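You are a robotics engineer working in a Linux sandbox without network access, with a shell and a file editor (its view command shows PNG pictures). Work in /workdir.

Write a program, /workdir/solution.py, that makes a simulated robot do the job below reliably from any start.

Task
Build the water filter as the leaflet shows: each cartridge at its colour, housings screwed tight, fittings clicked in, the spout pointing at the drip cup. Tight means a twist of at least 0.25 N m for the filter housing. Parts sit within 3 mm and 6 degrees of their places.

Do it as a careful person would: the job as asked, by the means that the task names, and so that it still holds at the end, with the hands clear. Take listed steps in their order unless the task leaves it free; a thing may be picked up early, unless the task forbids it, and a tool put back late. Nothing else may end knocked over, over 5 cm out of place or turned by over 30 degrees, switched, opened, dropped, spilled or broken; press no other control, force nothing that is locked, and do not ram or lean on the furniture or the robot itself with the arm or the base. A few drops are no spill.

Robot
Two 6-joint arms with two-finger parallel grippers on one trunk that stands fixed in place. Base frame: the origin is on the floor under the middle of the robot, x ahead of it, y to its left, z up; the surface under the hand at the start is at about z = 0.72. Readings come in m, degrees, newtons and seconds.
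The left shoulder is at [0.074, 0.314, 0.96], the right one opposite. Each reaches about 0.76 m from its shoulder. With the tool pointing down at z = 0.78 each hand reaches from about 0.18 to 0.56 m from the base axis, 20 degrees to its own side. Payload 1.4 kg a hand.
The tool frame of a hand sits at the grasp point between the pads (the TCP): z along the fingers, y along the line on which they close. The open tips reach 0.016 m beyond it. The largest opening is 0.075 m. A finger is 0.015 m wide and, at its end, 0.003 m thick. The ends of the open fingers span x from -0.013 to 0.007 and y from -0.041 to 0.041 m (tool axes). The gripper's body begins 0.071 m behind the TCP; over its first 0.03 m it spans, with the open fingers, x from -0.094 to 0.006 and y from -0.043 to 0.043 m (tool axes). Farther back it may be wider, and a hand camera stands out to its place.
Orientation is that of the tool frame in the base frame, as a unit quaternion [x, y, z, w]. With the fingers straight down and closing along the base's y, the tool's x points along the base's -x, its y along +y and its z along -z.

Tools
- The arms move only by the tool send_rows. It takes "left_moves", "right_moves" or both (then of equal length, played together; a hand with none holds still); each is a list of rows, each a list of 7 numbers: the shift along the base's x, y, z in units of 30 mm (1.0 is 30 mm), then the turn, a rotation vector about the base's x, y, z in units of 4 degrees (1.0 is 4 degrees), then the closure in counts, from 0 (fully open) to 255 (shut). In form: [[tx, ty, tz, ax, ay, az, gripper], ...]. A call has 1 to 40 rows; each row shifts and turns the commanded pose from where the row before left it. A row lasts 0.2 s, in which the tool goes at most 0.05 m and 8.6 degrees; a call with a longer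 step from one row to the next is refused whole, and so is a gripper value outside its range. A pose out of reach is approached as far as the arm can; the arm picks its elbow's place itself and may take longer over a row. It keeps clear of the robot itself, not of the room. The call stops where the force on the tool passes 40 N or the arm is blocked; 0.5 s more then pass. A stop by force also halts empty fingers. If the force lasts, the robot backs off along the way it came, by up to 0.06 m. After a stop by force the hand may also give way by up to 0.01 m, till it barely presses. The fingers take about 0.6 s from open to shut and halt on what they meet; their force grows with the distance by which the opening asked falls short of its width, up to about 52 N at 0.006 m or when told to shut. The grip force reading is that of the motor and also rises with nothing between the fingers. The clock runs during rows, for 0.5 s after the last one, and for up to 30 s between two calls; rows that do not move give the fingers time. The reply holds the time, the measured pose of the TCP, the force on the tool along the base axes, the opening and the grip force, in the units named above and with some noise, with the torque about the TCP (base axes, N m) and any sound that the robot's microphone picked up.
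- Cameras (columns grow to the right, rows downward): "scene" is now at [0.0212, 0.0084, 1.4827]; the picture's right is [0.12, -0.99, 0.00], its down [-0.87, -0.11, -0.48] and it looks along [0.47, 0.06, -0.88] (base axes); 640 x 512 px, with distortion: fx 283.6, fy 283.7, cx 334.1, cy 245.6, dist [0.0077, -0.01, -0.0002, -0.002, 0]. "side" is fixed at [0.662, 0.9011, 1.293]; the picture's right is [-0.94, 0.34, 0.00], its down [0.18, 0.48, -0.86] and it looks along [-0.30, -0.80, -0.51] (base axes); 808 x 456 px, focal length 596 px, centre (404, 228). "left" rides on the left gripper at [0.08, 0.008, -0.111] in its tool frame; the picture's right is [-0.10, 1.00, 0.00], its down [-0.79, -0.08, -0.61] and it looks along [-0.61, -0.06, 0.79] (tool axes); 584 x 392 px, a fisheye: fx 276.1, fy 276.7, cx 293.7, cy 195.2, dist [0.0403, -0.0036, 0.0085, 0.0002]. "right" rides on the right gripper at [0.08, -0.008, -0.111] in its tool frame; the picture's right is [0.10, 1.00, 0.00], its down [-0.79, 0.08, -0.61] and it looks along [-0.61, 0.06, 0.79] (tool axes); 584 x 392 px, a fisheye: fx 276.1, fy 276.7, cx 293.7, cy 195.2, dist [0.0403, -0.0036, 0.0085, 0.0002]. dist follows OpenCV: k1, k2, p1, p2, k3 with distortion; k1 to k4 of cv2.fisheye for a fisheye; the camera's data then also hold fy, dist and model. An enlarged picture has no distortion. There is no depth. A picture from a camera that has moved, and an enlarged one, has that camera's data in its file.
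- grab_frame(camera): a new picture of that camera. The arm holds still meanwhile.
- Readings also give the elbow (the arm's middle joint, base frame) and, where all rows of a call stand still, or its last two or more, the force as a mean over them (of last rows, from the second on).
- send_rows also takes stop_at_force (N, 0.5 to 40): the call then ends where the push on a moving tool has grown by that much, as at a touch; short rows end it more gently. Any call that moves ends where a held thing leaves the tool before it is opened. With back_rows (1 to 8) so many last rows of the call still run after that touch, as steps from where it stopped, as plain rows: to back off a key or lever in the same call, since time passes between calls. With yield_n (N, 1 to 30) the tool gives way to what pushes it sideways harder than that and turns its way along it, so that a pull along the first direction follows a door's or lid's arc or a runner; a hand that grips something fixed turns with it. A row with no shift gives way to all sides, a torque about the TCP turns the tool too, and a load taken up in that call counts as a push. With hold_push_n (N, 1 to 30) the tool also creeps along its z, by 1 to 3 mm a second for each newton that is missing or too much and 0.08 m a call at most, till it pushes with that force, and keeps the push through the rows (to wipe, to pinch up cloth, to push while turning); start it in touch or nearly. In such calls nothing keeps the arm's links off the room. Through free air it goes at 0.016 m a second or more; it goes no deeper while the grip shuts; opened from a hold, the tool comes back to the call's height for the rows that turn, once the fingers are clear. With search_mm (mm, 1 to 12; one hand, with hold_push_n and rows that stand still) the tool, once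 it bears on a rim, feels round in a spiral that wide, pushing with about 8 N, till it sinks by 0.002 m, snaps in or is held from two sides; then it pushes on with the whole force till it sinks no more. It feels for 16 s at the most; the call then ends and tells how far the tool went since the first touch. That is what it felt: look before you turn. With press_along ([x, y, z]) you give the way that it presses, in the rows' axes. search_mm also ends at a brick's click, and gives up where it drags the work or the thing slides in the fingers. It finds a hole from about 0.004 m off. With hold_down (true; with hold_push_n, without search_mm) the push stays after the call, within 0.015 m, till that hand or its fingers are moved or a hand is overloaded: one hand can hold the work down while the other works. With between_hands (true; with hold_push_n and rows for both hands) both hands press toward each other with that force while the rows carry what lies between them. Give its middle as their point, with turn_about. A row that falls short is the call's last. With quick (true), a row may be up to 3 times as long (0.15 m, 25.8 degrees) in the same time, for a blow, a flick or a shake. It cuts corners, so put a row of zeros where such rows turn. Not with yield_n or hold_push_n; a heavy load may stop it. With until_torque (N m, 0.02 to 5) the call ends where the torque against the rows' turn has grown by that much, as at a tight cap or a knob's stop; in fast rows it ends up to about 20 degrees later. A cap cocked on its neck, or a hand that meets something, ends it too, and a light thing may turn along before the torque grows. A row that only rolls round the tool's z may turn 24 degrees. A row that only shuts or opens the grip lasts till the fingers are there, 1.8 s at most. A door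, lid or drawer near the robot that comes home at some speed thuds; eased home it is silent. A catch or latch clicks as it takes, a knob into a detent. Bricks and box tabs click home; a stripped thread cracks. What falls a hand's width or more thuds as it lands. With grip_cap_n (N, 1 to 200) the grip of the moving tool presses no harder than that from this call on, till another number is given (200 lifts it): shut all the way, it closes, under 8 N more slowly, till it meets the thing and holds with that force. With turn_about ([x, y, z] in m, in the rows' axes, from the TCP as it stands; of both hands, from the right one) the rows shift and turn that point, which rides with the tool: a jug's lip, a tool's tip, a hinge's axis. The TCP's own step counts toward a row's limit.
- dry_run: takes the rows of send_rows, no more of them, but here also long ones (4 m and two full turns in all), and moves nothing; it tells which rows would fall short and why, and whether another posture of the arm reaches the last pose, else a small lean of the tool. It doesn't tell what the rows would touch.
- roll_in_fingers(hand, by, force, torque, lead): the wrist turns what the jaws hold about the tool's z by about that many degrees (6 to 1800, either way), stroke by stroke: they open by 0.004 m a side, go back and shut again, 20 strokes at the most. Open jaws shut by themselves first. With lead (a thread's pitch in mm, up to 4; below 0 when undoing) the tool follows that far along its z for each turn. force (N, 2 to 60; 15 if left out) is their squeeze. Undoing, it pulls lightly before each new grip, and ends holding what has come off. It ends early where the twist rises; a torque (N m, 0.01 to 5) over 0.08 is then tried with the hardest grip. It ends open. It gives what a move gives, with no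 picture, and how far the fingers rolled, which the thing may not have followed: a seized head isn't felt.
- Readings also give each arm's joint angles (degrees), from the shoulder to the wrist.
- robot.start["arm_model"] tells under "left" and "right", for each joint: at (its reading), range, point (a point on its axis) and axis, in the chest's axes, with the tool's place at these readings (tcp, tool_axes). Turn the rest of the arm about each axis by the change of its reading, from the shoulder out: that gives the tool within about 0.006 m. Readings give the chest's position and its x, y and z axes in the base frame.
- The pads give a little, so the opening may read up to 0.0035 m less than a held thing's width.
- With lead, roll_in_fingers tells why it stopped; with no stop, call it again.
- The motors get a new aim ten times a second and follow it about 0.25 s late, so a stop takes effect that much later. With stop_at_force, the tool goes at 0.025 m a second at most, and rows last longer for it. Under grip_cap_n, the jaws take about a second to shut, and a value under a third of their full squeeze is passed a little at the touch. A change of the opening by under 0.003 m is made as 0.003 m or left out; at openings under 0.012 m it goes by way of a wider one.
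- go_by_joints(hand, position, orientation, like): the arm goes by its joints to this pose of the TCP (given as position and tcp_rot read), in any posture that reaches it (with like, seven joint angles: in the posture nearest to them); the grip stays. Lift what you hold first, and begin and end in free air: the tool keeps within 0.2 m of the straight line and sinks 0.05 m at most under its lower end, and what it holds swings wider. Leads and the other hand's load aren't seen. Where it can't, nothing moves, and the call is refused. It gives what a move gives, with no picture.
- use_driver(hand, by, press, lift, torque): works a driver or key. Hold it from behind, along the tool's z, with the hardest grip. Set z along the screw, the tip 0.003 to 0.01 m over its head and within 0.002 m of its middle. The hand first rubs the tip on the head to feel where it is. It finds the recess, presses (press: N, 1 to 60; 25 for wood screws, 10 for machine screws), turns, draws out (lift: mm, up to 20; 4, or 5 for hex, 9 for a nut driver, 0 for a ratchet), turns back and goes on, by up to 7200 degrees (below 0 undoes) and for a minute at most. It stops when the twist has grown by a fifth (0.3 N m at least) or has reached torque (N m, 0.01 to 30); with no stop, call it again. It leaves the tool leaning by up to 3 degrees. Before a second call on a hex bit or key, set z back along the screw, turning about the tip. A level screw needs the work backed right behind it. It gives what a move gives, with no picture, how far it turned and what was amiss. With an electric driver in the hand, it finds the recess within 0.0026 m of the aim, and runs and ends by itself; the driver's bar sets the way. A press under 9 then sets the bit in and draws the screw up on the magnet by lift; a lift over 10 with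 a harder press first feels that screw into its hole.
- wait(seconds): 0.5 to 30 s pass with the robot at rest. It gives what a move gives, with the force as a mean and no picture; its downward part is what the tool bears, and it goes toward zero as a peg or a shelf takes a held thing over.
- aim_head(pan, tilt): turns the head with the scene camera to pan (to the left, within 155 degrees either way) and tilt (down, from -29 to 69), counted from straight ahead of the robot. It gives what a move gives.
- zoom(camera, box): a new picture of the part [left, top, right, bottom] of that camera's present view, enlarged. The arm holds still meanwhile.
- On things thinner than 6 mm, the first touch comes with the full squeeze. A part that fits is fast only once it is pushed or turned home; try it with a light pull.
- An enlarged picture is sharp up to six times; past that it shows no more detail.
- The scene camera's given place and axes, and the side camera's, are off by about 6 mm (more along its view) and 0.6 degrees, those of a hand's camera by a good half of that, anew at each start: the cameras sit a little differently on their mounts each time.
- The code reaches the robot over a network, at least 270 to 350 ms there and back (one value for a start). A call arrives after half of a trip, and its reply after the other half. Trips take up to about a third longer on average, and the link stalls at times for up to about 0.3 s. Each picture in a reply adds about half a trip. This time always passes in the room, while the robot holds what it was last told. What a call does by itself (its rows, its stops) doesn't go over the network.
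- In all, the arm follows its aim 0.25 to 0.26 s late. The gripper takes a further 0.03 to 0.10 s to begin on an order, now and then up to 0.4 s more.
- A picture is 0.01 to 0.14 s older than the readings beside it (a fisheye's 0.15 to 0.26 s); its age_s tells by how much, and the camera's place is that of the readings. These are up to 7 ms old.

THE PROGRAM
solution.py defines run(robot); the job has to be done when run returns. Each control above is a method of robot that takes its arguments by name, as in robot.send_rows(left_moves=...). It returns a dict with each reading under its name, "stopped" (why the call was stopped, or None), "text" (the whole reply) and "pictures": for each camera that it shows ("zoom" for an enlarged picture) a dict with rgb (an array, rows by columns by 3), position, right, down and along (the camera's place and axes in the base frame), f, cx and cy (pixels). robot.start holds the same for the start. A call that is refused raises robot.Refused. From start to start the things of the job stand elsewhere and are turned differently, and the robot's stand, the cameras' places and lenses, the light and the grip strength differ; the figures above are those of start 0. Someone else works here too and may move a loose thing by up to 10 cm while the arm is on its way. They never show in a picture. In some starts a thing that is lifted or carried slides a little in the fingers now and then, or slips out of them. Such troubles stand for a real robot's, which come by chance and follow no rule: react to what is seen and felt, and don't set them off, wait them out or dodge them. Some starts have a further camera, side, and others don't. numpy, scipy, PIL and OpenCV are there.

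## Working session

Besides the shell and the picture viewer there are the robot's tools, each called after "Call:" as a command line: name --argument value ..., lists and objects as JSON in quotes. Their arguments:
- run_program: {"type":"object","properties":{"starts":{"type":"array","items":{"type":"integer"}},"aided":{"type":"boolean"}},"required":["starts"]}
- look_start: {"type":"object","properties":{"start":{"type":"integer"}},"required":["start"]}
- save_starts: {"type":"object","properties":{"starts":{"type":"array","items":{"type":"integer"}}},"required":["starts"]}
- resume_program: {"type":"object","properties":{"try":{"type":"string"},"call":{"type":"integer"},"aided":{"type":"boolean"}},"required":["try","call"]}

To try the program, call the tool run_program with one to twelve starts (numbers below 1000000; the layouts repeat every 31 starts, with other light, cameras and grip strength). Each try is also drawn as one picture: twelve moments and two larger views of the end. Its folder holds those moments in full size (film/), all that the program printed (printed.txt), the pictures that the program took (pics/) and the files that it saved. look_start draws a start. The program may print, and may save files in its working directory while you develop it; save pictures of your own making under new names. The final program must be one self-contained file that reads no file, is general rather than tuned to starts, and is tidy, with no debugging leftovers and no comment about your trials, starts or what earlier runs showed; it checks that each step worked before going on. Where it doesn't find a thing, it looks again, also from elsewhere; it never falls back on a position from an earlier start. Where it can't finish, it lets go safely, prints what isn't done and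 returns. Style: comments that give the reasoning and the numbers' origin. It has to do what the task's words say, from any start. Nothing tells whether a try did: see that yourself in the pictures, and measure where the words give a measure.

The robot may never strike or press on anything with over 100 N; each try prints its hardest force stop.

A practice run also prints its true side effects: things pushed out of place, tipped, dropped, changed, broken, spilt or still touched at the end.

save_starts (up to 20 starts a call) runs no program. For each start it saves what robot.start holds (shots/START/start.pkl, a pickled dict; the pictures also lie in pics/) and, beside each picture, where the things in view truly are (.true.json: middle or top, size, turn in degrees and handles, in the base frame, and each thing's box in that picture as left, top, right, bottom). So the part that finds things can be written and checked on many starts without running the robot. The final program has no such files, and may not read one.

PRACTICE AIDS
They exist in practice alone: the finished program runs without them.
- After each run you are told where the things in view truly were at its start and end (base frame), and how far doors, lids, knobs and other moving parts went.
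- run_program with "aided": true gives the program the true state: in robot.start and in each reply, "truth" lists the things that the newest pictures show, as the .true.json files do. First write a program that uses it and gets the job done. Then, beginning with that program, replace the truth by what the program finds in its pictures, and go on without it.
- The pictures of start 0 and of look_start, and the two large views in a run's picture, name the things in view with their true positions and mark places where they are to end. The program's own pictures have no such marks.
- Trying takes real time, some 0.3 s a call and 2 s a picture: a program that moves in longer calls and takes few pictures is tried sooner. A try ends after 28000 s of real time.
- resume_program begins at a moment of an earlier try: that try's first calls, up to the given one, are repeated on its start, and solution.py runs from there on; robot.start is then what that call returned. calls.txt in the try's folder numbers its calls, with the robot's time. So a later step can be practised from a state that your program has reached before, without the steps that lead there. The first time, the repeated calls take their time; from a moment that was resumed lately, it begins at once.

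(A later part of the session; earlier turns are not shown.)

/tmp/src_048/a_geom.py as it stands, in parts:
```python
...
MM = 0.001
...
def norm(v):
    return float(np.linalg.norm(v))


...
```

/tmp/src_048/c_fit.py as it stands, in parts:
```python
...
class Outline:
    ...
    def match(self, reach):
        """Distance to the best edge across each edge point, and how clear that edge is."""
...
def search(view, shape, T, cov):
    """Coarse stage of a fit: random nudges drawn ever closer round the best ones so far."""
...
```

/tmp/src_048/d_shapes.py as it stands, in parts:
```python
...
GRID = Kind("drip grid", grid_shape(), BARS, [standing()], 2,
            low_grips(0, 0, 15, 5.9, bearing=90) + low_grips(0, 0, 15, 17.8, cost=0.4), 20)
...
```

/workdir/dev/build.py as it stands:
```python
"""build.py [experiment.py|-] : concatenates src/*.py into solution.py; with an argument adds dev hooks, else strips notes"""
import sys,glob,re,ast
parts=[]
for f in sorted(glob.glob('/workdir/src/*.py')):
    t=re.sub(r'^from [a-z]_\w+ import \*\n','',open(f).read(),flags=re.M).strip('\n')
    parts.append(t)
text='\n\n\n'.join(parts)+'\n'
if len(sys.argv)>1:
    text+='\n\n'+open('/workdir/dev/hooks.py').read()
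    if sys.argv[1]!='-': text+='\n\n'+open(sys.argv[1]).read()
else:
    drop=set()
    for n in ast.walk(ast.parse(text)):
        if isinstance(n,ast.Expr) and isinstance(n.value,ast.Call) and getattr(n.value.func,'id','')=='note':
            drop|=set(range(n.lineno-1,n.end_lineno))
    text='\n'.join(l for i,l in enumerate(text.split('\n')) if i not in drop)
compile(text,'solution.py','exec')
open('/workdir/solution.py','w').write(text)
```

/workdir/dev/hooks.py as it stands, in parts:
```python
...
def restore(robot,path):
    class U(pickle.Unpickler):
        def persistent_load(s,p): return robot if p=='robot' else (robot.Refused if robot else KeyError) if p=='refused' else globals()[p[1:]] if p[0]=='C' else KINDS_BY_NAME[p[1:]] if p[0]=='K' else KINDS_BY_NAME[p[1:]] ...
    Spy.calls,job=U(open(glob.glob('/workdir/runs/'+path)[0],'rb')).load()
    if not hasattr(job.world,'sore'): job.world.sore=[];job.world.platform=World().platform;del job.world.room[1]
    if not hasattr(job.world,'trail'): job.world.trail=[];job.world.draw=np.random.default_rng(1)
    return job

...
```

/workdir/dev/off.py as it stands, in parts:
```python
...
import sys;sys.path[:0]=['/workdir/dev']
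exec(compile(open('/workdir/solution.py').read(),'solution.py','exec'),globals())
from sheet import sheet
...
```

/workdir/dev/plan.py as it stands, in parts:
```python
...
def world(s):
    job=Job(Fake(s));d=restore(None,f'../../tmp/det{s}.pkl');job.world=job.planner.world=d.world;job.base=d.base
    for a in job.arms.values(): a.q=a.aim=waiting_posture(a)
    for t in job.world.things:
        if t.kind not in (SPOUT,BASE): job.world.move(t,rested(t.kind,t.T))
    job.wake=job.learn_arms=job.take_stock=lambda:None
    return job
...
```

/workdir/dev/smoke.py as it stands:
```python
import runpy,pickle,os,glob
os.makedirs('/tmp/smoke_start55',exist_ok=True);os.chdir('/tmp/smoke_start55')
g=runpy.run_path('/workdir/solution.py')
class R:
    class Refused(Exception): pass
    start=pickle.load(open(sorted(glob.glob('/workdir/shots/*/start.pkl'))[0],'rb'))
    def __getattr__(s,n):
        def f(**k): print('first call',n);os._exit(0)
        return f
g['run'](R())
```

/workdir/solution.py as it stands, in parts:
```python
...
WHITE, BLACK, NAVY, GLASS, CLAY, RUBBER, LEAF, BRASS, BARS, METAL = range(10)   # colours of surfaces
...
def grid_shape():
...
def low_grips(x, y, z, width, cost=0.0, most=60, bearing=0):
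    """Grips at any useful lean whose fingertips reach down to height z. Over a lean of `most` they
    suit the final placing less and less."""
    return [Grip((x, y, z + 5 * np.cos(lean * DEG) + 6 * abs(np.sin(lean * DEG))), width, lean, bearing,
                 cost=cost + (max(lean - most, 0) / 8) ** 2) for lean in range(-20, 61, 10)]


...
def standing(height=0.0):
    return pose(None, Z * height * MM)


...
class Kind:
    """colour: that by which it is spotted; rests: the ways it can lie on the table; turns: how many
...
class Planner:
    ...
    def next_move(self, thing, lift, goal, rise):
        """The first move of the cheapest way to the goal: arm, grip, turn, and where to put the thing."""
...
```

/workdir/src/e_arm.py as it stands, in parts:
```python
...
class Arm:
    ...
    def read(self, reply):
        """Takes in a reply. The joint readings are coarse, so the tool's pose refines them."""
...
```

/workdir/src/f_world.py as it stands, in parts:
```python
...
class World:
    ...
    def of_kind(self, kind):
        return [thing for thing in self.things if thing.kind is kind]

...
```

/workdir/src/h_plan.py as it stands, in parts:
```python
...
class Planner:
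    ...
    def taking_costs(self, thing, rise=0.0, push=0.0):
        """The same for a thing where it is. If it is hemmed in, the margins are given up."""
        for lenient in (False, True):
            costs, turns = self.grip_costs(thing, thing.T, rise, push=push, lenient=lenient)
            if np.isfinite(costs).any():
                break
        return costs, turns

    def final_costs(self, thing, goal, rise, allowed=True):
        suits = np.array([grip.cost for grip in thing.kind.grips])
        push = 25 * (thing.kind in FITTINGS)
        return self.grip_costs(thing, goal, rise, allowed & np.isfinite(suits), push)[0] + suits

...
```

```bash
cd /workdir; tail -n +500 runs/055_start322/calls.txt | awk '{printf "%s:%s ",$1,substr($4,1,4) substr($5,1,30)}' | fold -w 200; echo; ls runs/055_start322/pics/*zoom.png | wc -l; python3 - <<'E'
import glob
from PIL import Image,ImageDraw
fs=sorted(glob.glob('/workdir/runs/055_start322/pics/*.png'),key=lambda f:int(f.split('/')[-1].split('_')[0]))[-48:]
W=230;im=Image.new('RGB',(8*W,6*W))
for i,f in enumerate(fs):
    a=Image.open(f).convert('RGB').resize((W,W));ImageDraw.Draw(a).text((4,4),f.split('/')[-1],fill='yellow');im.paste(a,(i%8*W,i//8*W))
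im.save('/workdir/pics/f322.png')
E
cat src/h_plan.py
```

```text
500:zoom 501:send 502:zoom 503:zoom 504:send 505:send 506:zoom 507:zoom 508:send 509:zoom 510:send 511:send 512:send 513:zoom 514:send 515:send 516:zoom 517:send 518:send 519:send 520:zoom 521:send 52
2:send 523:send 524:send 525:send 526:send 527:zoom 528:send 529:send 530:send 531:send 532:send 533:send 534:zoom 535:send 536:send 537:send 538:send 539:send 540:send 541:zoom 542:send 543:send 544:
send 545:send 546:send 547:send 548:zoom 549:send 550:send 551:send 552:send 553:send 554:send 555:zoom 556:send 557:send 558:send 559:go_b 560:send 561:send 562:go_b 563:send 564:send 565:send 566:se
nd 567:zoom 568:send 569:go_b 570:send 571:send 572:zoom 573:send 574:send 575:send 576:send 577:zoom 578:send 579:send 580:zoom 581:send 582:send 583:send 584:send 585:zoom 586:send 587:send 588:send
 589:zoom 590:send 591:send 592:send 593:send 594:send 595:zoom 596:send 597:send 598:zoom 599:zoom 600:send 601:send 602:send 603:go_b 604:send 605:zoom 606:zoom 607:send 608:zoom 609:send 610:zoom 6
11:send 612:send 613:send 614:zoom 615:send 616:zoom 617:send 618:send 619:send 620:zoom 621:send 622:send 623:send 624:send 625:send 626:zoom 627:zoom 628:zoom 629:zoom 630:send 631:send 632:go_b 633
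:send 634:send 635:send 636:go_b 637:send 638:zoom 639:send 640:zoom 641:send 642:send 643:zoom 644:send 645:send 646:send 647:send 648:zoom 649:zoom 650:zoom 651:zoom 652:send 653:send 654:send 655:g
o_b 656:send 657:send 658:send 659:zoom 660:send 661:zoom 662:send 663:send 664:zoom 665:send 666:send 667:send 668:send 669:send 670:zoom 671:zoom 672:zoom 673:zoom 674:send 675:send 676:send 677:go_
b 678:send 679:send 680:send 681:zoom 682:send 683:zoom 684:send 
218
from g_find import *

# ----------------------------------------------------------------------------------------------
# Choosing grips. Where no one grip serves both where a thing is and where it is to go, it is put
# down on the table on the way, turned or stood up, and taken anew by either hand.
# ----------------------------------------------------------------------------------------------
EASY = 3.5      # a move that costs less needs no stop on the way
STOP = 1.5      # what a stop costs


def rise_for(thing, T, tcp):
    """How far the hand has to come down from above, for fingertips and thing to be clear at first."""
    top = apply(T, thing.shape.corners)[:, 2].max()
    return np.maximum(top + 25 * MM - tcp[..., 2, 3], 35 * MM)


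def spout_stands(block, count):
    return block.T @ poses(spin(2, np.arange(count) * 2 * np.pi / count), Z * BLOCK_TOP * MM)


class Planner:
    def __init__(self, world, arms):
        self.world, self.arms = world, list(arms)
        self.draw = np.random.default_rng(2)
        self.whim = 0.0     # noise on the costs, so that a step that failed is tried another way

    def grip_costs(self, thing, T, rise=0.0, allowed=True, push=0.0, lenient=False):
        """For each arm and grip of a thing at pose T: what its best turn costs, and which turn that is.
        If the thing is to be pushed down, the soft wrist must not give so far that it counts as blocked."""
        kind, before = thing.kind, thing.T
        costs = np.full((len(self.arms), len(kind.grips), len(kind.turns)), np.inf)
        thing.T = T
        for arm, row, mask in zip(self.arms, costs, np.broadcast_to(allowed, costs.shape[:2])):
            grips = [grip for grip, wanted in zip(kind.grips, mask) if wanted]
            if grips:
                tcp = (T @ kind.turns @ np.array([grip.T for grip in grips])[:, None]).reshape(-1, 4, 4)
                opening = np.repeat([min(grip.width + SPARE, OPEN) for grip in grips], len(kind.turns))
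                cost = self.world.stance_costs(arm, tcp, opening, np.maximum(rise_for(thing, T, tcp), rise), lenient)
                for k in np.flatnonzero(np.isfinite(cost)) if push else ():
                    cost[k] += (norm(arm.lead_for(arm.joints_for(tcp[k]), push * DOWN, T[:3, 3])) / (22 * DEG)) ** 4
                row[mask] = cost.reshape(len(grips), -1)
        thing.T = before
        costs += self.whim * self.draw.random(costs.shape)
        return costs.min(2), costs.argmin(2)

    def taking_costs(self, thing, rise=0.0, push=0.0):
        """The same for a thing where it is. If it is hemmed in, the margins are given up."""
        for lenient in (False, True):
            costs, turns = self.grip_costs(thing, thing.T, rise, push=push, lenient=lenient)
            if np.isfinite(costs).any():
                break
        return costs, turns

    def final_costs(self, thing, goal, rise, allowed=True):
        suits = np.array([grip.cost for grip in thing.kind.grips])
        push = 25 * (thing.kind in FITTINGS)
        return self.grip_costs(thing, goal, rise, allowed & np.isfinite(suits), push)[0] + suits

    def gap(self, thing, other, rise=0.0):
        """The gap between a thing, raised by so much, and another."""
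        return self.world.distances(apply(other.T, other.shape.skin[:, :3]) - Z * rise, [thing]).min()

    def lies_on(self, other, thing):
        """Whether raising a thing would run it into another, or deeper if they are seen to overlap."""
        now, raised = self.gap(thing, other), min(self.gap(thing, other, rise) for rise in (8 * MM, 16 * MM))
        return raised < min(now, 0) - 1.5 * MM or raised < -4 * MM and other.centre[2] > thing.centre[2] + 4 * MM

    def hindrance(self, thing):
        """A loose thing that lies on this one or leaves no room for the fingers; None if none does."""
        others = [t for t in self.world.others(thing) if t.kind.grips and not t.holder and self.gap(thing, t) < 0.04]
        if others and np.isfinite(self.grip_costs(thing, thing.T)[0]).any():
            others = [t for t in others if self.lies_on(t, thing)]
        return min((t for t in others if np.isfinite(self.grip_costs(t, t.T)[0]).any()),
                   key=lambda t: self.gap(thing, t), default=None)

    def easiest(self, thing, costs, turns):
        """The arm, grip and turn with the least cost. If there is none, the thing wants a closer look."""
        if not np.isfinite(costs.min()):
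            thing.lost = True
            raise Trouble("no grip serves for the " + thing.kind.name)
        a, g = np.unravel_index(np.argmin(costs), costs.shape)
        note("PLAN", thing.kind.name, costs.min(), self.arms[a].hand, g, turns[a, g])
        return self.arms[a], thing.kind.grips[g], thing.kind.turns[turns[a, g]]

    def effort(self, thing, goal, rise):
        """A measure by which to take the easiest of several things first."""
        here = self.taking_costs(thing)[0]
        return min((here + self.final_costs(thing, goal, rise, np.isfinite(here))).min(), EASY + STOP + here.min())

    def spare_spots(self, others, count=12):
        """The roomiest places on the table, well apart."""
        grid = np.stack(np.meshgrid(np.arange(0.26, 0.55, 0.02), np.arange(-0.4, 0.45, 0.02), TABLE), -1).reshape(-1, 3)
        room = self.world.distances(grid + Z * 5 * MM, others) + self.draw.random(len(grid)) * 0.01
        for _ in range(count):
            spot = grid[np.argmax(room)]
            room[np.linalg.norm(grid - spot, axis=1) < 0.075] = -1
            yield spot

    def spare_rests(self, thing):
        """Poses in which the thing could be left: on the table, or for the spout, which can't stand, in
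        its block."""
        if thing.kind is SPOUT:
            return list(spout_stands(self.world.of_kind(BLOCK)[0], 12))
        others = self.world.above_table(thing)
        rests, up = [], Z * 2 * MM * (thing.kind is RING)       # fingertips may reach below a ring
        for spot in self.spare_spots(others):
            for rest in thing.kind.rests:
                ways = headings(thing.kind, rest)
                for R in spin(2, ways[::len(ways) // 8 or 1] + self.draw.random()):
                    T = pose(R, spot + up - R @ apply(rest, thing.shape.centre) * [1, 1, 0]) @ rest
                    if self.world.distances(apply(T, thing.shape.skin[:, :3]), others).min() > 12 * MM:
                        rests.append(T)
        return rests

    def next_move(self, thing, lift, goal, rise):
        """The first move of the cheapest way to the goal: arm, grip, turn, and where to put the thing."""
        here, turns = self.taking_costs(thing, lift)
        there = self.final_costs(thing, goal, rise)
        first, target = here + there, goal
        if first.min() > EASY and np.isfinite(here).any() and np.isfinite(there).any():
            # The grips that serve at either end are enough for one stop; only two stops need them all.
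            for allowed in (np.isfinite(here) | np.isfinite(there), True):
                rests = self.spare_rests(thing)
                costs = np.array([here] + [self.grip_costs(thing, T, allowed=allowed)[0] for T in rests] + [there])
                flat = costs.reshape(len(costs), -1)
                moves = np.array([(row + flat).min(1) for row in flat]) + STOP
                if thing.kind is SPOUT:     # it stays in its block, and is swivelled by a quarter turn at most
                    outlets = np.array([thing.T] + rests)[:, :3, 0]
                    moves[:-1, :-1][outlets @ outlets.T < -0.1] = np.inf
                total, after = dijkstra(np.where(np.isfinite(moves), moves, 0), indices=len(flat) - 1,
                                        return_predecessors=True)
                note("stops", thing.kind.name, len(rests), total[0], after[0], after[after[0]] if after[0] >= 0 else -1)
                if np.isfinite(total[0]):
                    first, target = here + costs[after[0]], (rests + [goal])[after[0] - 1]
                    break
        note("target", target is goal, target[:3, 3], np.isfinite(here).sum(), np.isfinite(there).sum())
        return *self.easiest(thing, first, turns), target
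```

View /workdir/pics/f322.png

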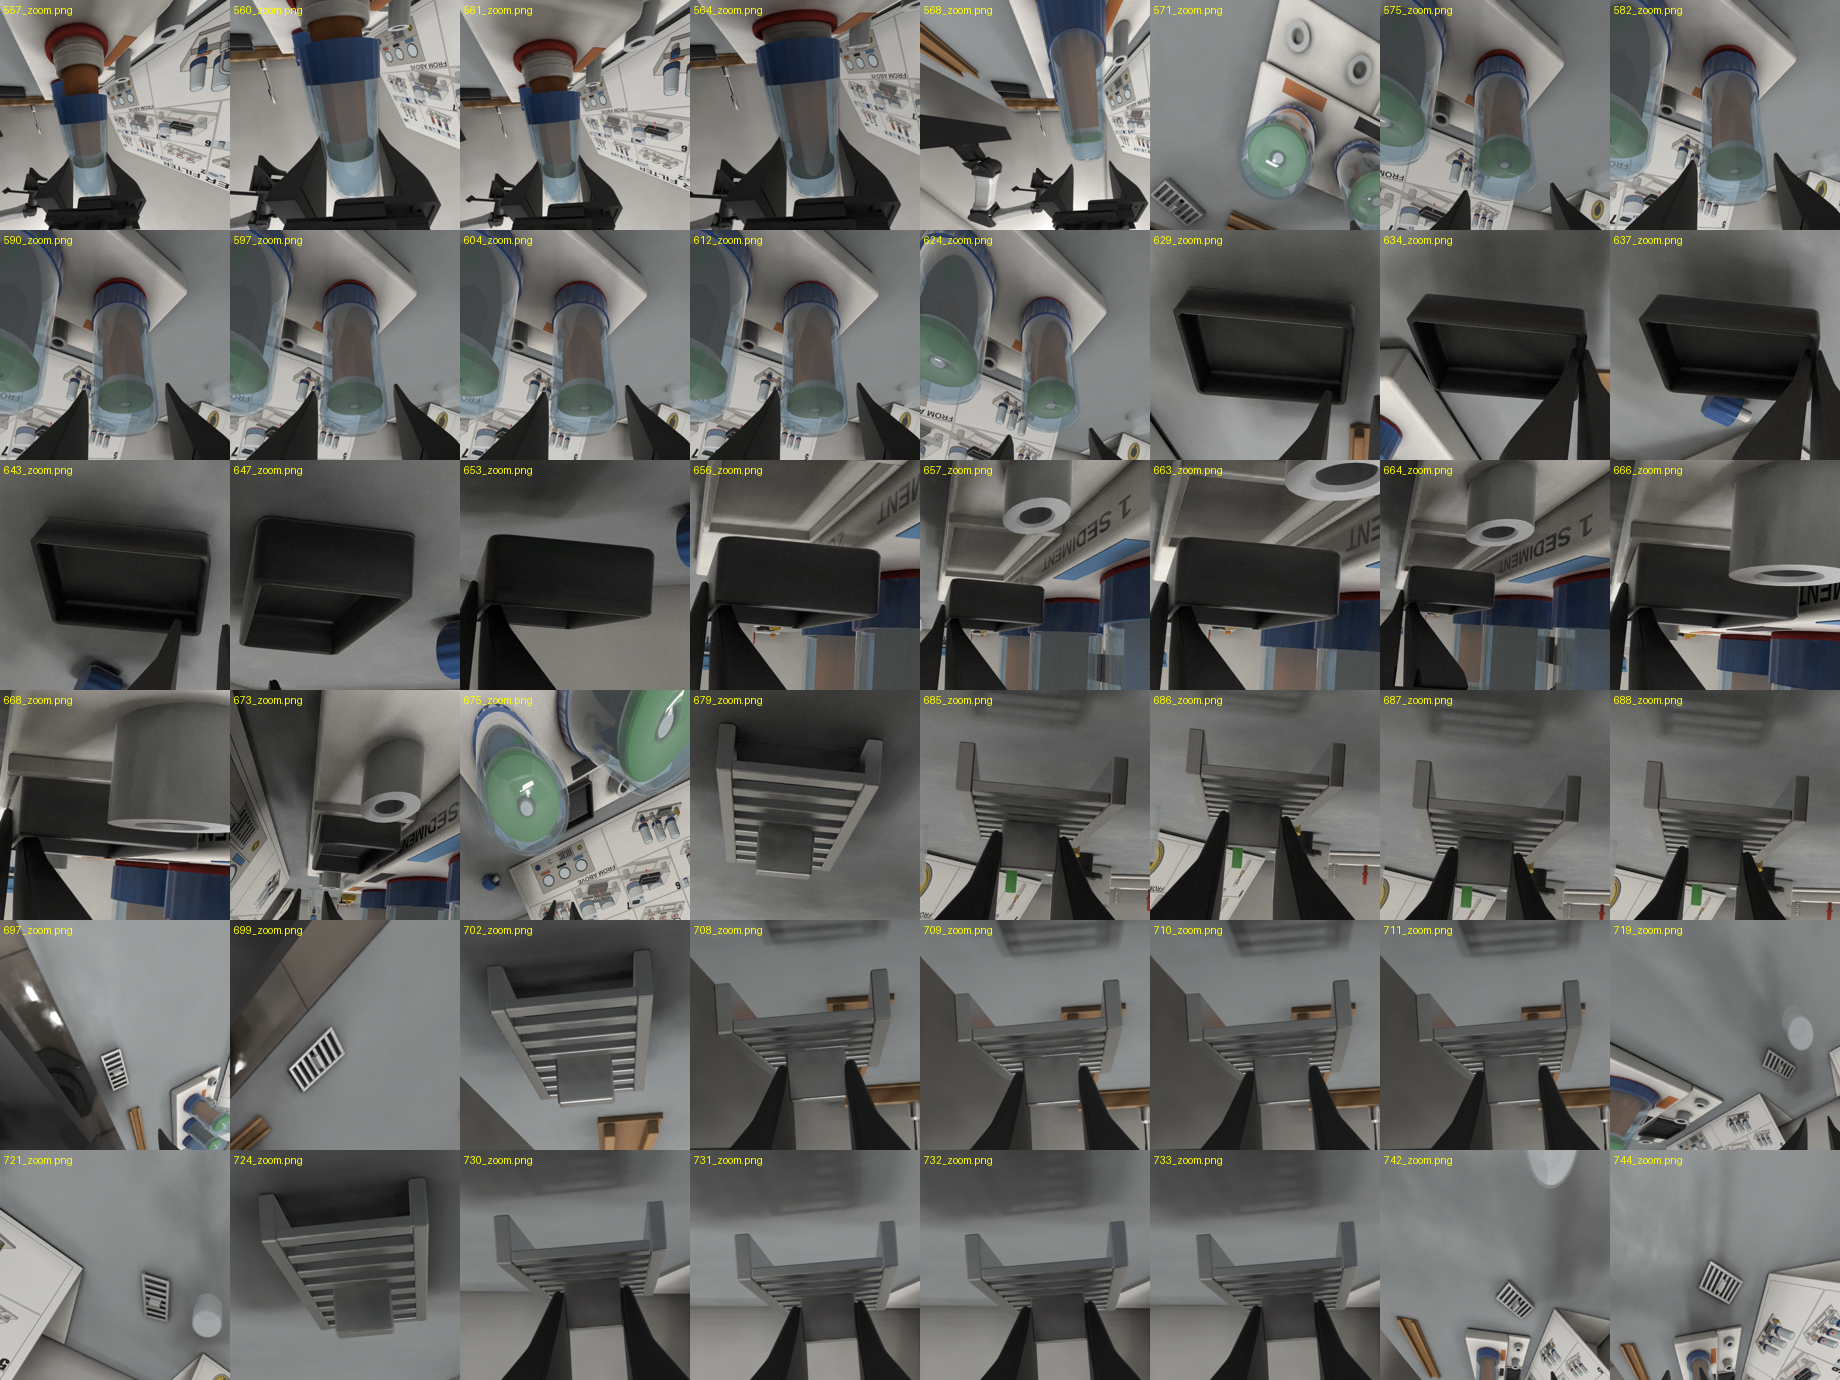

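```bash
cd /workdir; sed -n '/^def balls/,/^class /p;/def distances/,/def route/p' src/f_world.py; grep -n "^GRID" -A3 src/d_shapes.py; sed -n '/^def grid_shape/,/return/p' src/d_shapes.py; sed -n '/def hold/,/def drop/p' src/e_arm.py; cat runs/055_start322/pics/685_zoom.json | head -c 900; ls runs/053_start229/ck | tr '\n' ' '; grep -n "drip grid" runs/053_start229/notes.txt | cut -c1-140
```

```text
def balls(arm, q, opening):
    """The tool's poses and the centres of the arm's balls for a stack of motor angles."""
    T, places, frames = chain(arm.hand, q + arm.usual_slack)
    finger = FINGER_BALLS[:, :3] * MM + Y * np.broadcast_to(opening, len(q))[:, None, None] / 2
    body = np.broadcast_to(BODY_BALLS[:, :3] * MM, (len(q), len(BODY_BALLS), 3))
    hand = np.concatenate([finger, finger * [1, -1, 1], body], 1) @ T[:, :3, :3].transpose(0, 2, 1)
    links = np.stack([places[:, j] + frames[:, j] @ place for j, place in LINK_BALLS], 1)
    return arm.foot @ T, apply(arm.foot, np.concatenate([hand + T[:, None, :3, 3], links], 1))


def joint_room(q):
    """How far the joints are from the ends of their ranges; negative if out of reach."""
    return np.nan_to_num(np.minimum(q - LOW, HIGH - q), nan=-1.0).min(-1)


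class Thing:
    def distances(self, points, things):
        flat = points.reshape(-1, 3)
        nearest = np.full(len(flat), FAR)
        x, y, z = np.ascontiguousarray(flat.T)
        for thing in things:
            corners = thing.corners
            low, high = corners.min(0) - FAR, corners.max(0) + FAR
            near = np.flatnonzero((z < high[2]) & (x > low[0]) & (x < high[0]) & (y > low[1]) & (y < high[1]))
            if len(near):
                nearest[near] = np.minimum(nearest[near], thing.shape.distance(apply(inv(thing.T), flat[near])))
        return nearest.reshape(points.shape[:-1])

    def ease(self, arm, q, opening):
        """Gaps round the arm and what it holds, in units of the gap that feels cramped: one row for
        each posture, one column for each ball."""
        T, centres = balls(arm, q, opening)
        things = self.others(arm.held) + self.room + [self.idle[arm.hand]]
        ease = np.min([(self.distances(centres, group) - RADII) / cramped for group, cramped in (
            ([t for t in things if t.loose], BERTHS), ([t for t in things if not t.loose], MARGINS),
            ([self.platform], 15 * MM))], 0)      # the robot itself refuses to come much nearer than that
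        if arm.held is None:
            return ease
        skin = arm.held.shape.skin
        skin = apply(arm.in_hand, skin[::len(skin) // 60 + 1, :3])
        load = self.distances(skin @ T[:, :3, :3].transpose(0, 2, 1) + T[:, None, :3, 3], things + [self.platform])
        return np.hstack([ease, load / (7 * MM)])

    def stance_costs(self, arm, T, opening, rise, lenient=False):
        """How awkward it is to bring the hand straight down by `rise` to each of a stack of poses. What
        was planned with a margin is checked leniently later, when things are measured a little off."""
        opening, rise = np.broadcast_to(opening, len(T)), np.broadcast_to(rise, len(T))
        q = np.stack([arm.joints_for(poses(T[:, :3, :3], T[:, :3, 3] + upward(T) * share * rise[:, None]))
                      for share in (0, 0.5, 1)])
        room = joint_room(q).min(0)
        tilt = np.abs(T[:, 2, 1])       # of the line on which the fingers close
        least_room, least_tip, least_body = (0.1 * DEG, -1.4, -0.1) if lenient else (2.5 * DEG, 0, 0.3)
        cost = np.where((room > least_room) & (tilt < 0.66), np.exp(-np.abs(room) / (7 * DEG)) + tilt ** 2, np.inf)
        for posture in (posture for other, posture in self.sore if other is arm):
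            cost += np.nan_to_num(0.8 * np.exp(-(np.linalg.norm(q[1] - posture, axis=1) / (25 * DEG)) ** 2))
        tips = np.r_[MARGINS < 3.5 * MM]
        for level, closing, weight in ((q[0], 0, 1), (q[2], 0, 0.3), (q[1], 0, 0.3), (q[0], SPARE - 2 * MM, 0)):
            live = np.flatnonzero(np.isfinite(cost))
            if len(live):
                ease = self.ease(arm, level[live], np.maximum(opening[live] - closing, 0))[:, :len(tips)]
                tip, body = ease[:, tips].min(1), ease[:, ~tips].min(1)
                fits = (tip > least_tip) & (body > least_body)
                cost[live[fits]] += weight * (np.exp(-tip[fits]) + 3 * np.exp(-body[fits]))
                cost[live[~fits]] = np.inf
        return cost

    def route(self, arm, goal):
298:GRID = Kind("drip grid", grid_shape(), BARS, [standing()], 2,
299-            low_grips(0, 0, 15, 5.9, bearing=90) + low_grips(0, 0, 15, 17.8, cost=0.4), 20)
300-KNOB = Kind("knob", knob_shape(), NAVY, [lying(13.93), pose(spin(1, np.pi), Z * 22.2 * MM)], ROUND,
301-            side_grips([12], 27.9, TIP, 20) + side_grips([-9], 10, TIP) + end_grips(-STEM, 22.2), 45)
def grid_shape():
    s = Shape(3.1)
    bars = np.linspace(-33.05, 33.05, 8)
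    for k in (1, -1):
        s.line((-35, k * 20.4, 12), (35, k * 20.4, 12), Z, k * Y, BRIGHT, BRIGHT, -k * Y)
        s.line((-35, k * 20.4, 0), (35, k * 20.4, 0), -Z, k * Y, ANY)
        s.line((k * 2.95, -8, 25.9), (k * 2.95, 8, 25.9), Z, k * X, ANY, BRIGHT, -k * X)
        s.line((-2, k * 8.9, 25.9), (2, k * 8.9, 25.9), Z, k * Y, ANY, BRIGHT, -k * Y)
        for x in bars:
            s.line((x + k * 1.94, -16, 11.85), (x + k * 1.94, 16, 11.85), Z, k * X, BRIGHT, BRIGHT, -k * X)
        for x in bars[:-1]:
            s.line((x + 3, k * 16.7, 12), (x + 6.4, k * 16.7, 12), Z, -k * Y, BRIGHT, BRIGHT, k * Y)
        s.box((-35, k * 18.4 - 2, 0), (35, k * 18.4 + 2, 12), METAL)
    s.box((-35, -17, 9), (35, 17, 11.8), BARS)
    s.box((-2.95, -8.9, 12), (2.95, 8.9, 25.9))
    s.twins = [pose(None, X * k * (bars[1] - bars[0]) * MM) for k in (1, -1)]
    return s.close()
    def hold(self, thing):
        """Notes that a thing is in the fingers now, or none."""
        self.held = thing
        self.bias[6], self.bias_cov[6], self.bias_cov[:, 6] = 0, 0, 0
        if thing:
            self.in_hand, self.clicked, self.clung = inv(self.tcp) @ thing.T, False, 0
            self.bias[6] = thing.kind.weight
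            self.bias_cov[6, 6] = (0.1 + 0.5 * thing.kind.weight) ** 2

    def drop(self):
{"position": [0.2149, 0.07, 0.797], "right": [-0.8957, 0.4422, -0.0452], "down": [-0.0025, 0.0966, 0.9953], "along": [0.4445, 0.8917, -0.0855], "f": 1219.4, "cx": 265.2, "cy": 513.2, "age_s": 0.193}0000.pkl 0006.pkl 0048.pkl 0086.pkl 0106.pkl 0129.pkl 0152.pkl 0175.pkl 0199.pkl 0222.pkl 0245.pkl 0269.pkl 0290.pkl 0321.pkl 0367.pkl 0400.pkl 0453.pkl 0493.pkl 0539.pkl 0582.pkl 0640.pkl 0691.pkl 0737.pkl 0777.pkl 101:#86 132s find drip grid 0.28 [ 0.32 -0.19  0.73] [-0.01  0.    1.  ]
102:#86 132s find drip grid 0.93 [0.29 0.2  0.73] [0. 0. 1.]
501:#582 1362s CHECKPOINT install drip grid -37 cpu 115
502:#582 1362s stops drip grid 180 6.56 181 -9999
504:#582 1362s PLAN drip grid 5.06 right 16 0
523:#607 1423s seated drip grid 0.83 151 [ 9.01 -0.62  9.07] [-14.23   0.17] 0.65
525:#610 1430s seated drip grid 0.92 213 [ 9.9  -0.84  8.86] [-14.12   0.26] 0.03
527:#612 1432s seated drip grid 0.94 229 [ 8.93 -0.45 10.14] [-13.05  -0.41] -0.18
529:#612 1432s stops drip grid 180 6.06 181 -9999
531:#612 1432s PLAN drip grid 4.56 right 9 1
552:#640 1506s seated drip grid 0.96 168 [1.75 0.62 1.86] [-2.6  -0.51] 0.22
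```

```bash
cd /workdir/dev; sed 's#/workdir/solution.py#/tmp/hooked_053.py#' off.py > off2.py; sed -n '/^class View/,/def project/p' ../src/c_fit.py | head -50; sed -n '/def shoot/,/return/p' ../src/e_arm.py; grep -n "def restore" -A16 hooks.py; grep -n "def draw\|def overlay\|imwrite" hooks.py; for n in 679 686 702 708 724 730; do cat ../runs/055_start322/pics/${n}_zoom.json; echo; done; sed -n '/^#582 /,/^#607 /p' ../runs/053_start229/notes.txt | cut -c1-130
```

```text
class View:
    """An undistorted picture and the pose (right, down, along) of its camera."""

    def __init__(self, picture, T):
        self.rgb = picture["rgb"]
        self.f = picture["f"]
        self.centre = np.array([picture["cx"], picture["cy"]]) - 0.5
        self.size = np.array(self.rgb.shape[1::-1])
        self.T = T
        self.covers = []    # (shape, pose, margin) of what may stand in front of other things
        self.through_glass = True
        self.free = np.ones(self.rgb.shape[:2], np.uint8)       # zero where the fingers are
        self.slopes, self.colours = {}, None

    @property
    def log(self):
        return np.log(self.rgb.astype(np.float32) + 12)     # the offset tames noise in the dark

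    @property
    def eye(self):
        return self.T[:3, 3]

    def project(self, points):
    def shoot(self, points):
        """An enlarged picture that takes in the points."""
        picture = self.robot.zoom(camera=self.hand, box=self.window(points))["pictures"]["zoom"]
        q = backward(self.hand, camera_pose(picture) @ inv(self.nominal_mount))
        view = View(picture, self.tcp_at(q, self.side) @ self.mount)
        view.q, view.side = q, self.side
        finger = FINGER * MM + Y * self.opening / 2
        for corners in (finger, finger * [1, -1, 1], SLIDE * MM):
            pixels = view.project(apply(view.T @ inv(self.mount), corners))
            cv2.fillConvexPoly(view.free, cv2.convexHull(pixels.astype(np.int32)), 0)
        view.free = cv2.erode(view.free, np.ones((7, 7), np.uint8))
        return view
64:def restore(robot,path):
65-    class U(pickle.Unpickler):
66-        def persistent_load(s,p): return robot if p=='robot' else (robot.Refused if robot else KeyError) if p=='refused' else globals()[p[1:]] if p[0]=='C' else KINDS_BY_NAME[p[1:]] if p[0]=='K' else KINDS_BY_NAME[p[1:]].shape
67-    Spy.calls,job=U(open(glob.glob('/workdir/runs/'+path)[0],'rb')).load()
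68-    if not hasattr(job.world,'sore'): job.world.sore=[];job.world.platform=World().platform;del job.world.room[1]
69-    if not hasattr(job.world,'trail'): job.world.trail=[];job.world.draw=np.random.default_rng(1)
70-    return job
71-
72-at=lambda x,y,z,yaw=0: pose(spin(2,yaw*DEG),np.array([x,y,z])*MM)
73-T0=time.time();LIMIT=75;RESUME=None;UNTIL=None;SAVE_VIEWS=False
74-_persist=Job.persist
75-def _p(self,step,*a):
76-    tag=step.__name__
77-    if tag=='advance': x=next(x for st in self.steps for x in st if not x.done);tag='%s %s %d'%('screw' if x.placed else 'install',x.kind.name,x.T[0,3]/MM)
78-    if tag in self.__dict__.setdefault('_done',set()): return
79-    checkpoint(self,tag)
80-    if UNTIL and UNTIL in tag: raise SystemExit
46:    os.makedirs('fits',exist_ok=True);cv2.imwrite('fits/%04d.jpg'%view.call,view.marked)
{"position": [0.2139, 0.069, 0.7912], "right": [-0.8912, 0.4513, -0.047], "down": [-0.0046, 0.0944, 0.9955], "along": [0.4536, 0.8874, -0.0821], "f": 1219.4, "cx": 199.8, "cy": 775.6, "age_s": 0.198}
{"position": [0.215, 0.07, 0.7971], "right": [-0.8957, 0.4423, -0.0452], "down": [-0.0026, 0.0965, 0.9953], "along": [0.4445, 0.8917, -0.0854], "f": 1127.2, "cx": 252.7, "cy": 451.0, "age_s": 0.191}
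{"position": [0.281, 0.3764, 0.7913], "right": [0.9929, -0.0998, 0.0653], "down": [-0.0692, -0.0365, 0.997], "along": [-0.0971, -0.9943, -0.0432], "f": 1196.9, "cx": 360.0, "cy": 785.2, "age_s": 0.191}
{"position": [0.2809, 0.3758, 0.7969], "right": [0.9936, -0.0989, 0.056], "down": [-0.0598, -0.0359, 0.9976], "along": [-0.0967, -0.9944, -0.0415], "f": 1240.4, "cx": 356.3, "cy": 520.4, "age_s": 0.208}
{"position": [0.4233, 0.2669, 0.7914], "right": [-0.3981, 0.909, 0.1241], "down": [0.1171, -0.0838, 0.9896], "along": [0.9099, 0.4084, -0.073], "f": 1236.9, "cx": 425.0, "cy": 780.0, "age_s": 0.197}
{"position": [0.4211, 0.2636, 0.7957], "right": [-0.4002, 0.907, 0.1307], "down": [0.1277, -0.086, 0.9881], "along": [0.9075, 0.4121, -0.0814], "f": 1239.3, "cx": 371.1, "cy": 510.9, "age_s": 0.203}
#582 1362s base sup 0.89 n 178 sh 0.62 [ 0.94 -0.65  0.01 -0.11 -0.09 -0.29]
#582 1362s seated drip cup 0.7 114 [ 1.46 -3.    0.83] [ 3.11 -0.1 ] 1.54
#582 1362s CHECKPOINT install drip grid -37 cpu 115
#582 1362s stops drip grid 180 6.56 181 -9999
#582 1362s target True [ 0.55 -0.05  0.74] 12 6
#582 1362s PLAN drip grid 5.06 right 16 0
#586 1373s loose sup 0.90 n 183 sh 1.00 [ 0.25  0.44 -0.12  0.07 -0.05 -0.  ] 0.56 []
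#587 1377s land [-0.64 -0.35  1.25]
#588 1381s down [-0.54  0.7  -1.36]
#589 1384s down [-1.15  1.76 -1.13]
#590 1385s grip 17.6 20.3 [-1.03  1.72 -1.11 -0.04 -0.05  0.09]
#592 1389s held sup 0.76 n 85 sh 1.00 [ -4.59  -9.4    0.89 -10.15   3.19   0.21]
#595 1399s held sup 0.94 n 85 sh 1.00 [ -1.41  -2.17 -10.01  -4.32   2.15   0.06]
#596 1399s base sup 0.84 n 106 sh 0.45 [-0.1  -0.42  0.14  0.03 -0.07  0.01]
#597 1403s land [-1.8  -1.15 -4.39]
#598 1406s land [-1.69 -1.44 -4.19]
#599 1409s land [ 0.61 -0.12  1.65]
#600 1409s held sup 0.93 n 85 sh 1.00 [-0.05  0.12  0.02  0.01  0.08  0.  ]
#601 1409s base sup 0.87 n 120 sh 0.56 [-0.47  0.16 -0.25 -0.07  0.13  0.1 ]
#602 1415s at [-0.52  0.28  5.98] [0.06 0.2 ] [0.1 0.7 0.1]
#603 1415s held sup 0.94 n 84 sh 0.99 [-0.09  0.21  0.7   0.27  0.15  0.  ]
#603 1415s at [-0.31  0.36  6.68] [-0.21  0.06] [0.1 0.7 0.1]
#604 1419s at [-0.57 -1.77 -1.83] [-0.3   0.19] [ 5.9  0.5 -1.6]
#607 1423s base sup 0.79 n 119 sh 0.53 [ 0.67  0.34  0.53  0.19  0.01 -0.4 ]
```

```bash
cd /workdir; python3 - <<'E'
import re,glob,numpy as np
rows=[]
for run in sorted(glob.glob('/workdir/runs/04[5678]_start*')+glob.glob('/workdir/runs/05[23]_start*')):
    cur=None;tg=None
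    try: L=open(run+'/notes.txt').read().split('\n')
    except OSError: continue
    for l in L:
        if ' target ' in l: tg=l.split()[3]
        if ' PLAN ' in l:
            cur=None
            m=re.search(r'PLAN drip grid ([\d.]+) (\w+) (\d+)',l)
            if m: cur=dict(run=run[14:],g=int(m[3]),cost=float(m[1]),goal=tg,j=0,r=0,t='');rows.append(cur)
        m=re.match(r'#\d+ \d+s held sup.*\[(.*)\]',l)
        if m and cur:
            d=np.array(m[1].split(),float);cur['j']=max(cur['j'],np.linalg.norm(d[:3]));cur['r']=max(cur['r'],np.linalg.norm(d[3:]))
        if 'TROUBLE' in l and cur and not cur['t']: cur['t']=l.split('advance')[-1][:30]
        if 'CHECKPOINT' in l: cur=None
for g in range(18):
    rs=[r for r in rows if r['g']==g]
    if rs: print(g,'wide' if g>8 else 'thin',g%9*10-20,'n',len(rs),'jumps>6mm',sum(r['j']>6 for r in rs),'rot>6',sum(r['r']>6 for r in rs),[(r['run'],r['t']) for r in rs if r['t']])
print([(r['run'],r['g'],r['cost'],r['goal'],round(r['j']),round(r['r'])) for r in rows if r['g']%9>=7])
E
cat > dev/x50.py <<'E'
from off2 import *
np.set_printoptions(precision=1,suppress=True,linewidth=170)
for ck in sys.argv[1:]:
    job=restore(None,ck);seat=[s for s in job.seats if s.kind is GRID][0];th=job.world.of_kind(GRID)[0]
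    print(ck);print(job.planner.taking_costs(th,40*MM)[0]);print(job.planner.final_costs(th,seat.release_place,seat.rise+5*MM))
E
cd dev; python3 x50.py 053_start229/ck/0582.pkl $(for s in 133 226 233; do c=$(grep "CHECKPOINT install drip grid" ../runs/053_start$s/notes.txt | head -1 | sed 's/#\([0-9]*\).*/\1/'); printf "053_start$s/ck/%04d.pkl " $c; done)
```

```text
0 thin -20 n 4 jumps>6mm 0 rot>6 0 [('048_start45', ' stopped in row 8 (left hand):')]
5 thin 30 n 1 jumps>6mm 0 rot>6 0 []
6 thin 40 n 27 jumps>6mm 0 rot>6 0 [('046_start57', ' it does not sit as it should'), ('048_start70', ' it is not where it was')]
9 wide -20 n 16 jumps>6mm 5 rot>6 0 []
10 wide -10 n 3 jumps>6mm 0 rot>6 0 []
11 wide 0 n 2 jumps>6mm 0 rot>6 1 [('052_start59', ' TEST by touch')]
13 wide 20 n 20 jumps>6mm 0 rot>6 5 []
14 wide 30 n 5 jumps>6mm 1 rot>6 2 [('052_start167', ' something is in the way')]
15 wide 40 n 1 jumps>6mm 0 rot>6 0 []
16 wide 50 n 4 jumps>6mm 3 rot>6 3 [('052_start167', ' it does not sit as it should'), ('053_start229', ' it does not sit as it should')]
[('046_start105', 16, 5.06, 'True', 5, 1), ('047_start136', 16, 5.0, 'True', 10, 15), ('052_start167', 16, 5.01, 'True', 9, 13), ('053_start229', 16, 5.06, 'True', 10, 11)]
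053_start229/ck/0582.pkl
[[inf 0.8 0.8 inf inf inf inf inf inf 0.4 0.4 0.4 0.5 0.6 1.  2.7 2.8 inf]
 [inf inf inf inf inf inf inf inf inf inf inf inf inf inf inf 2.7 2.4 inf]]
[[inf inf inf inf inf inf inf inf inf inf inf inf inf inf inf inf 2.7 inf]
 [inf inf inf inf inf inf inf inf inf 2.3 inf inf inf inf 2.7 2.8 2.7 2.8]]
053_start133/ck/0563.pkl
[[inf 2.6 0.6 0.4 0.4 0.5 0.6 0.7 inf 0.4 0.4 1.2 inf inf inf inf inf inf]
 [inf inf inf inf inf 0.4 0.4 1.2 inf inf inf inf inf inf inf inf inf inf]]
[[inf inf inf inf inf inf inf inf inf inf inf inf inf inf inf 2.6 2.6 inf]
 [inf inf inf inf inf inf inf inf inf 2.2 2.8 2.8 2.4 2.3 2.3 2.7 2.6 2.8]]
053_start226/ck/0570.pkl
[[inf 2.6 0.6 0.4 0.4 0.5 0.6 0.7 inf 0.4 0.4 1.2 inf inf inf inf inf inf]
 [inf inf inf inf inf 0.4 0.4 1.1 inf inf inf inf inf inf inf inf inf inf]]
[[inf inf inf inf inf inf inf inf inf inf inf inf inf inf inf 2.5 2.6 inf]
 [inf inf inf inf inf inf inf inf inf 2.4 2.9 2.8 2.4 2.2 2.3 2.7 2.6 2.8]]
053_start233/ck/0568.pkl
[[0.4 0.6 2.1 inf inf inf inf inf inf 0.4 0.4 0.5 0.5 0.4 0.5 0.9 inf inf]
 [inf inf inf inf inf inf inf inf inf inf inf inf inf inf inf inf inf inf]]
[[inf inf inf inf inf inf inf inf inf 2.7 2.2 2.7 2.5 2.6 2.9 2.6 2.7 inf]
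 [inf inf inf inf inf inf inf inf inf inf inf inf inf 2.2 2.2 2.7 2.6 2.7]]
```

```bash
cd /workdir; ./e <<'E'
sub('d','''GRID = Kind("drip grid", grid_shape(), BARS, [standing()], 2,
            low_grips(0, 0, 15, 5.9, bearing=90) + low_grips(0, 0, 15, 17.8, cost=0.4), 20)''','''GRID = Kind("drip grid", grid_shape(), BARS, [standing()], 2,      # leaning far, the camera mixes up its bars
            low_grips(0, 0, 15, 5.9, most=40, bearing=90) + low_grips(0, 0, 15, 17.8, cost=0.4, most=30), 20)''')
E
python3 dev/build.py - ; cat > dev/x51.py <<'E'
from off import *
job=restore(None,'053_start229/ck/0582.pkl');seat=[s for s in job.seats if s.kind is GRID][0];th=job.world.of_kind(GRID)[0]
job.planner.next_move(th,40*MM,seat.release_place,seat.rise+5*MM)
E
(cd dev; python3 x51.py); python3 dev/build.py; python3 -u dev/smoke.py | tail -1; diff /tmp/final_054.py solution.py; awk 'length>120' solution.py | wc -l
```

```text
stops drip grid 180 7.0678033021230515 114 181
target False [0.26 0.22 0.72] 12 6
PLAN drip grid 0.9033331896037411 left 10 0
first call go_by_joints
862,863c862,863
< GRID = Kind("drip grid", grid_shape(), BARS, [standing()], 2,
<             low_grips(0, 0, 15, 5.9, bearing=90) + low_grips(0, 0, 15, 17.8, cost=0.4), 20)
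---
> GRID = Kind("drip grid", grid_shape(), BARS, [standing()], 2,      # leaning far, the camera mixes up its bars
>             low_grips(0, 0, 15, 5.9, most=40, bearing=90) + low_grips(0, 0, 15, 17.8, cost=0.4, most=30), 20)
0
```

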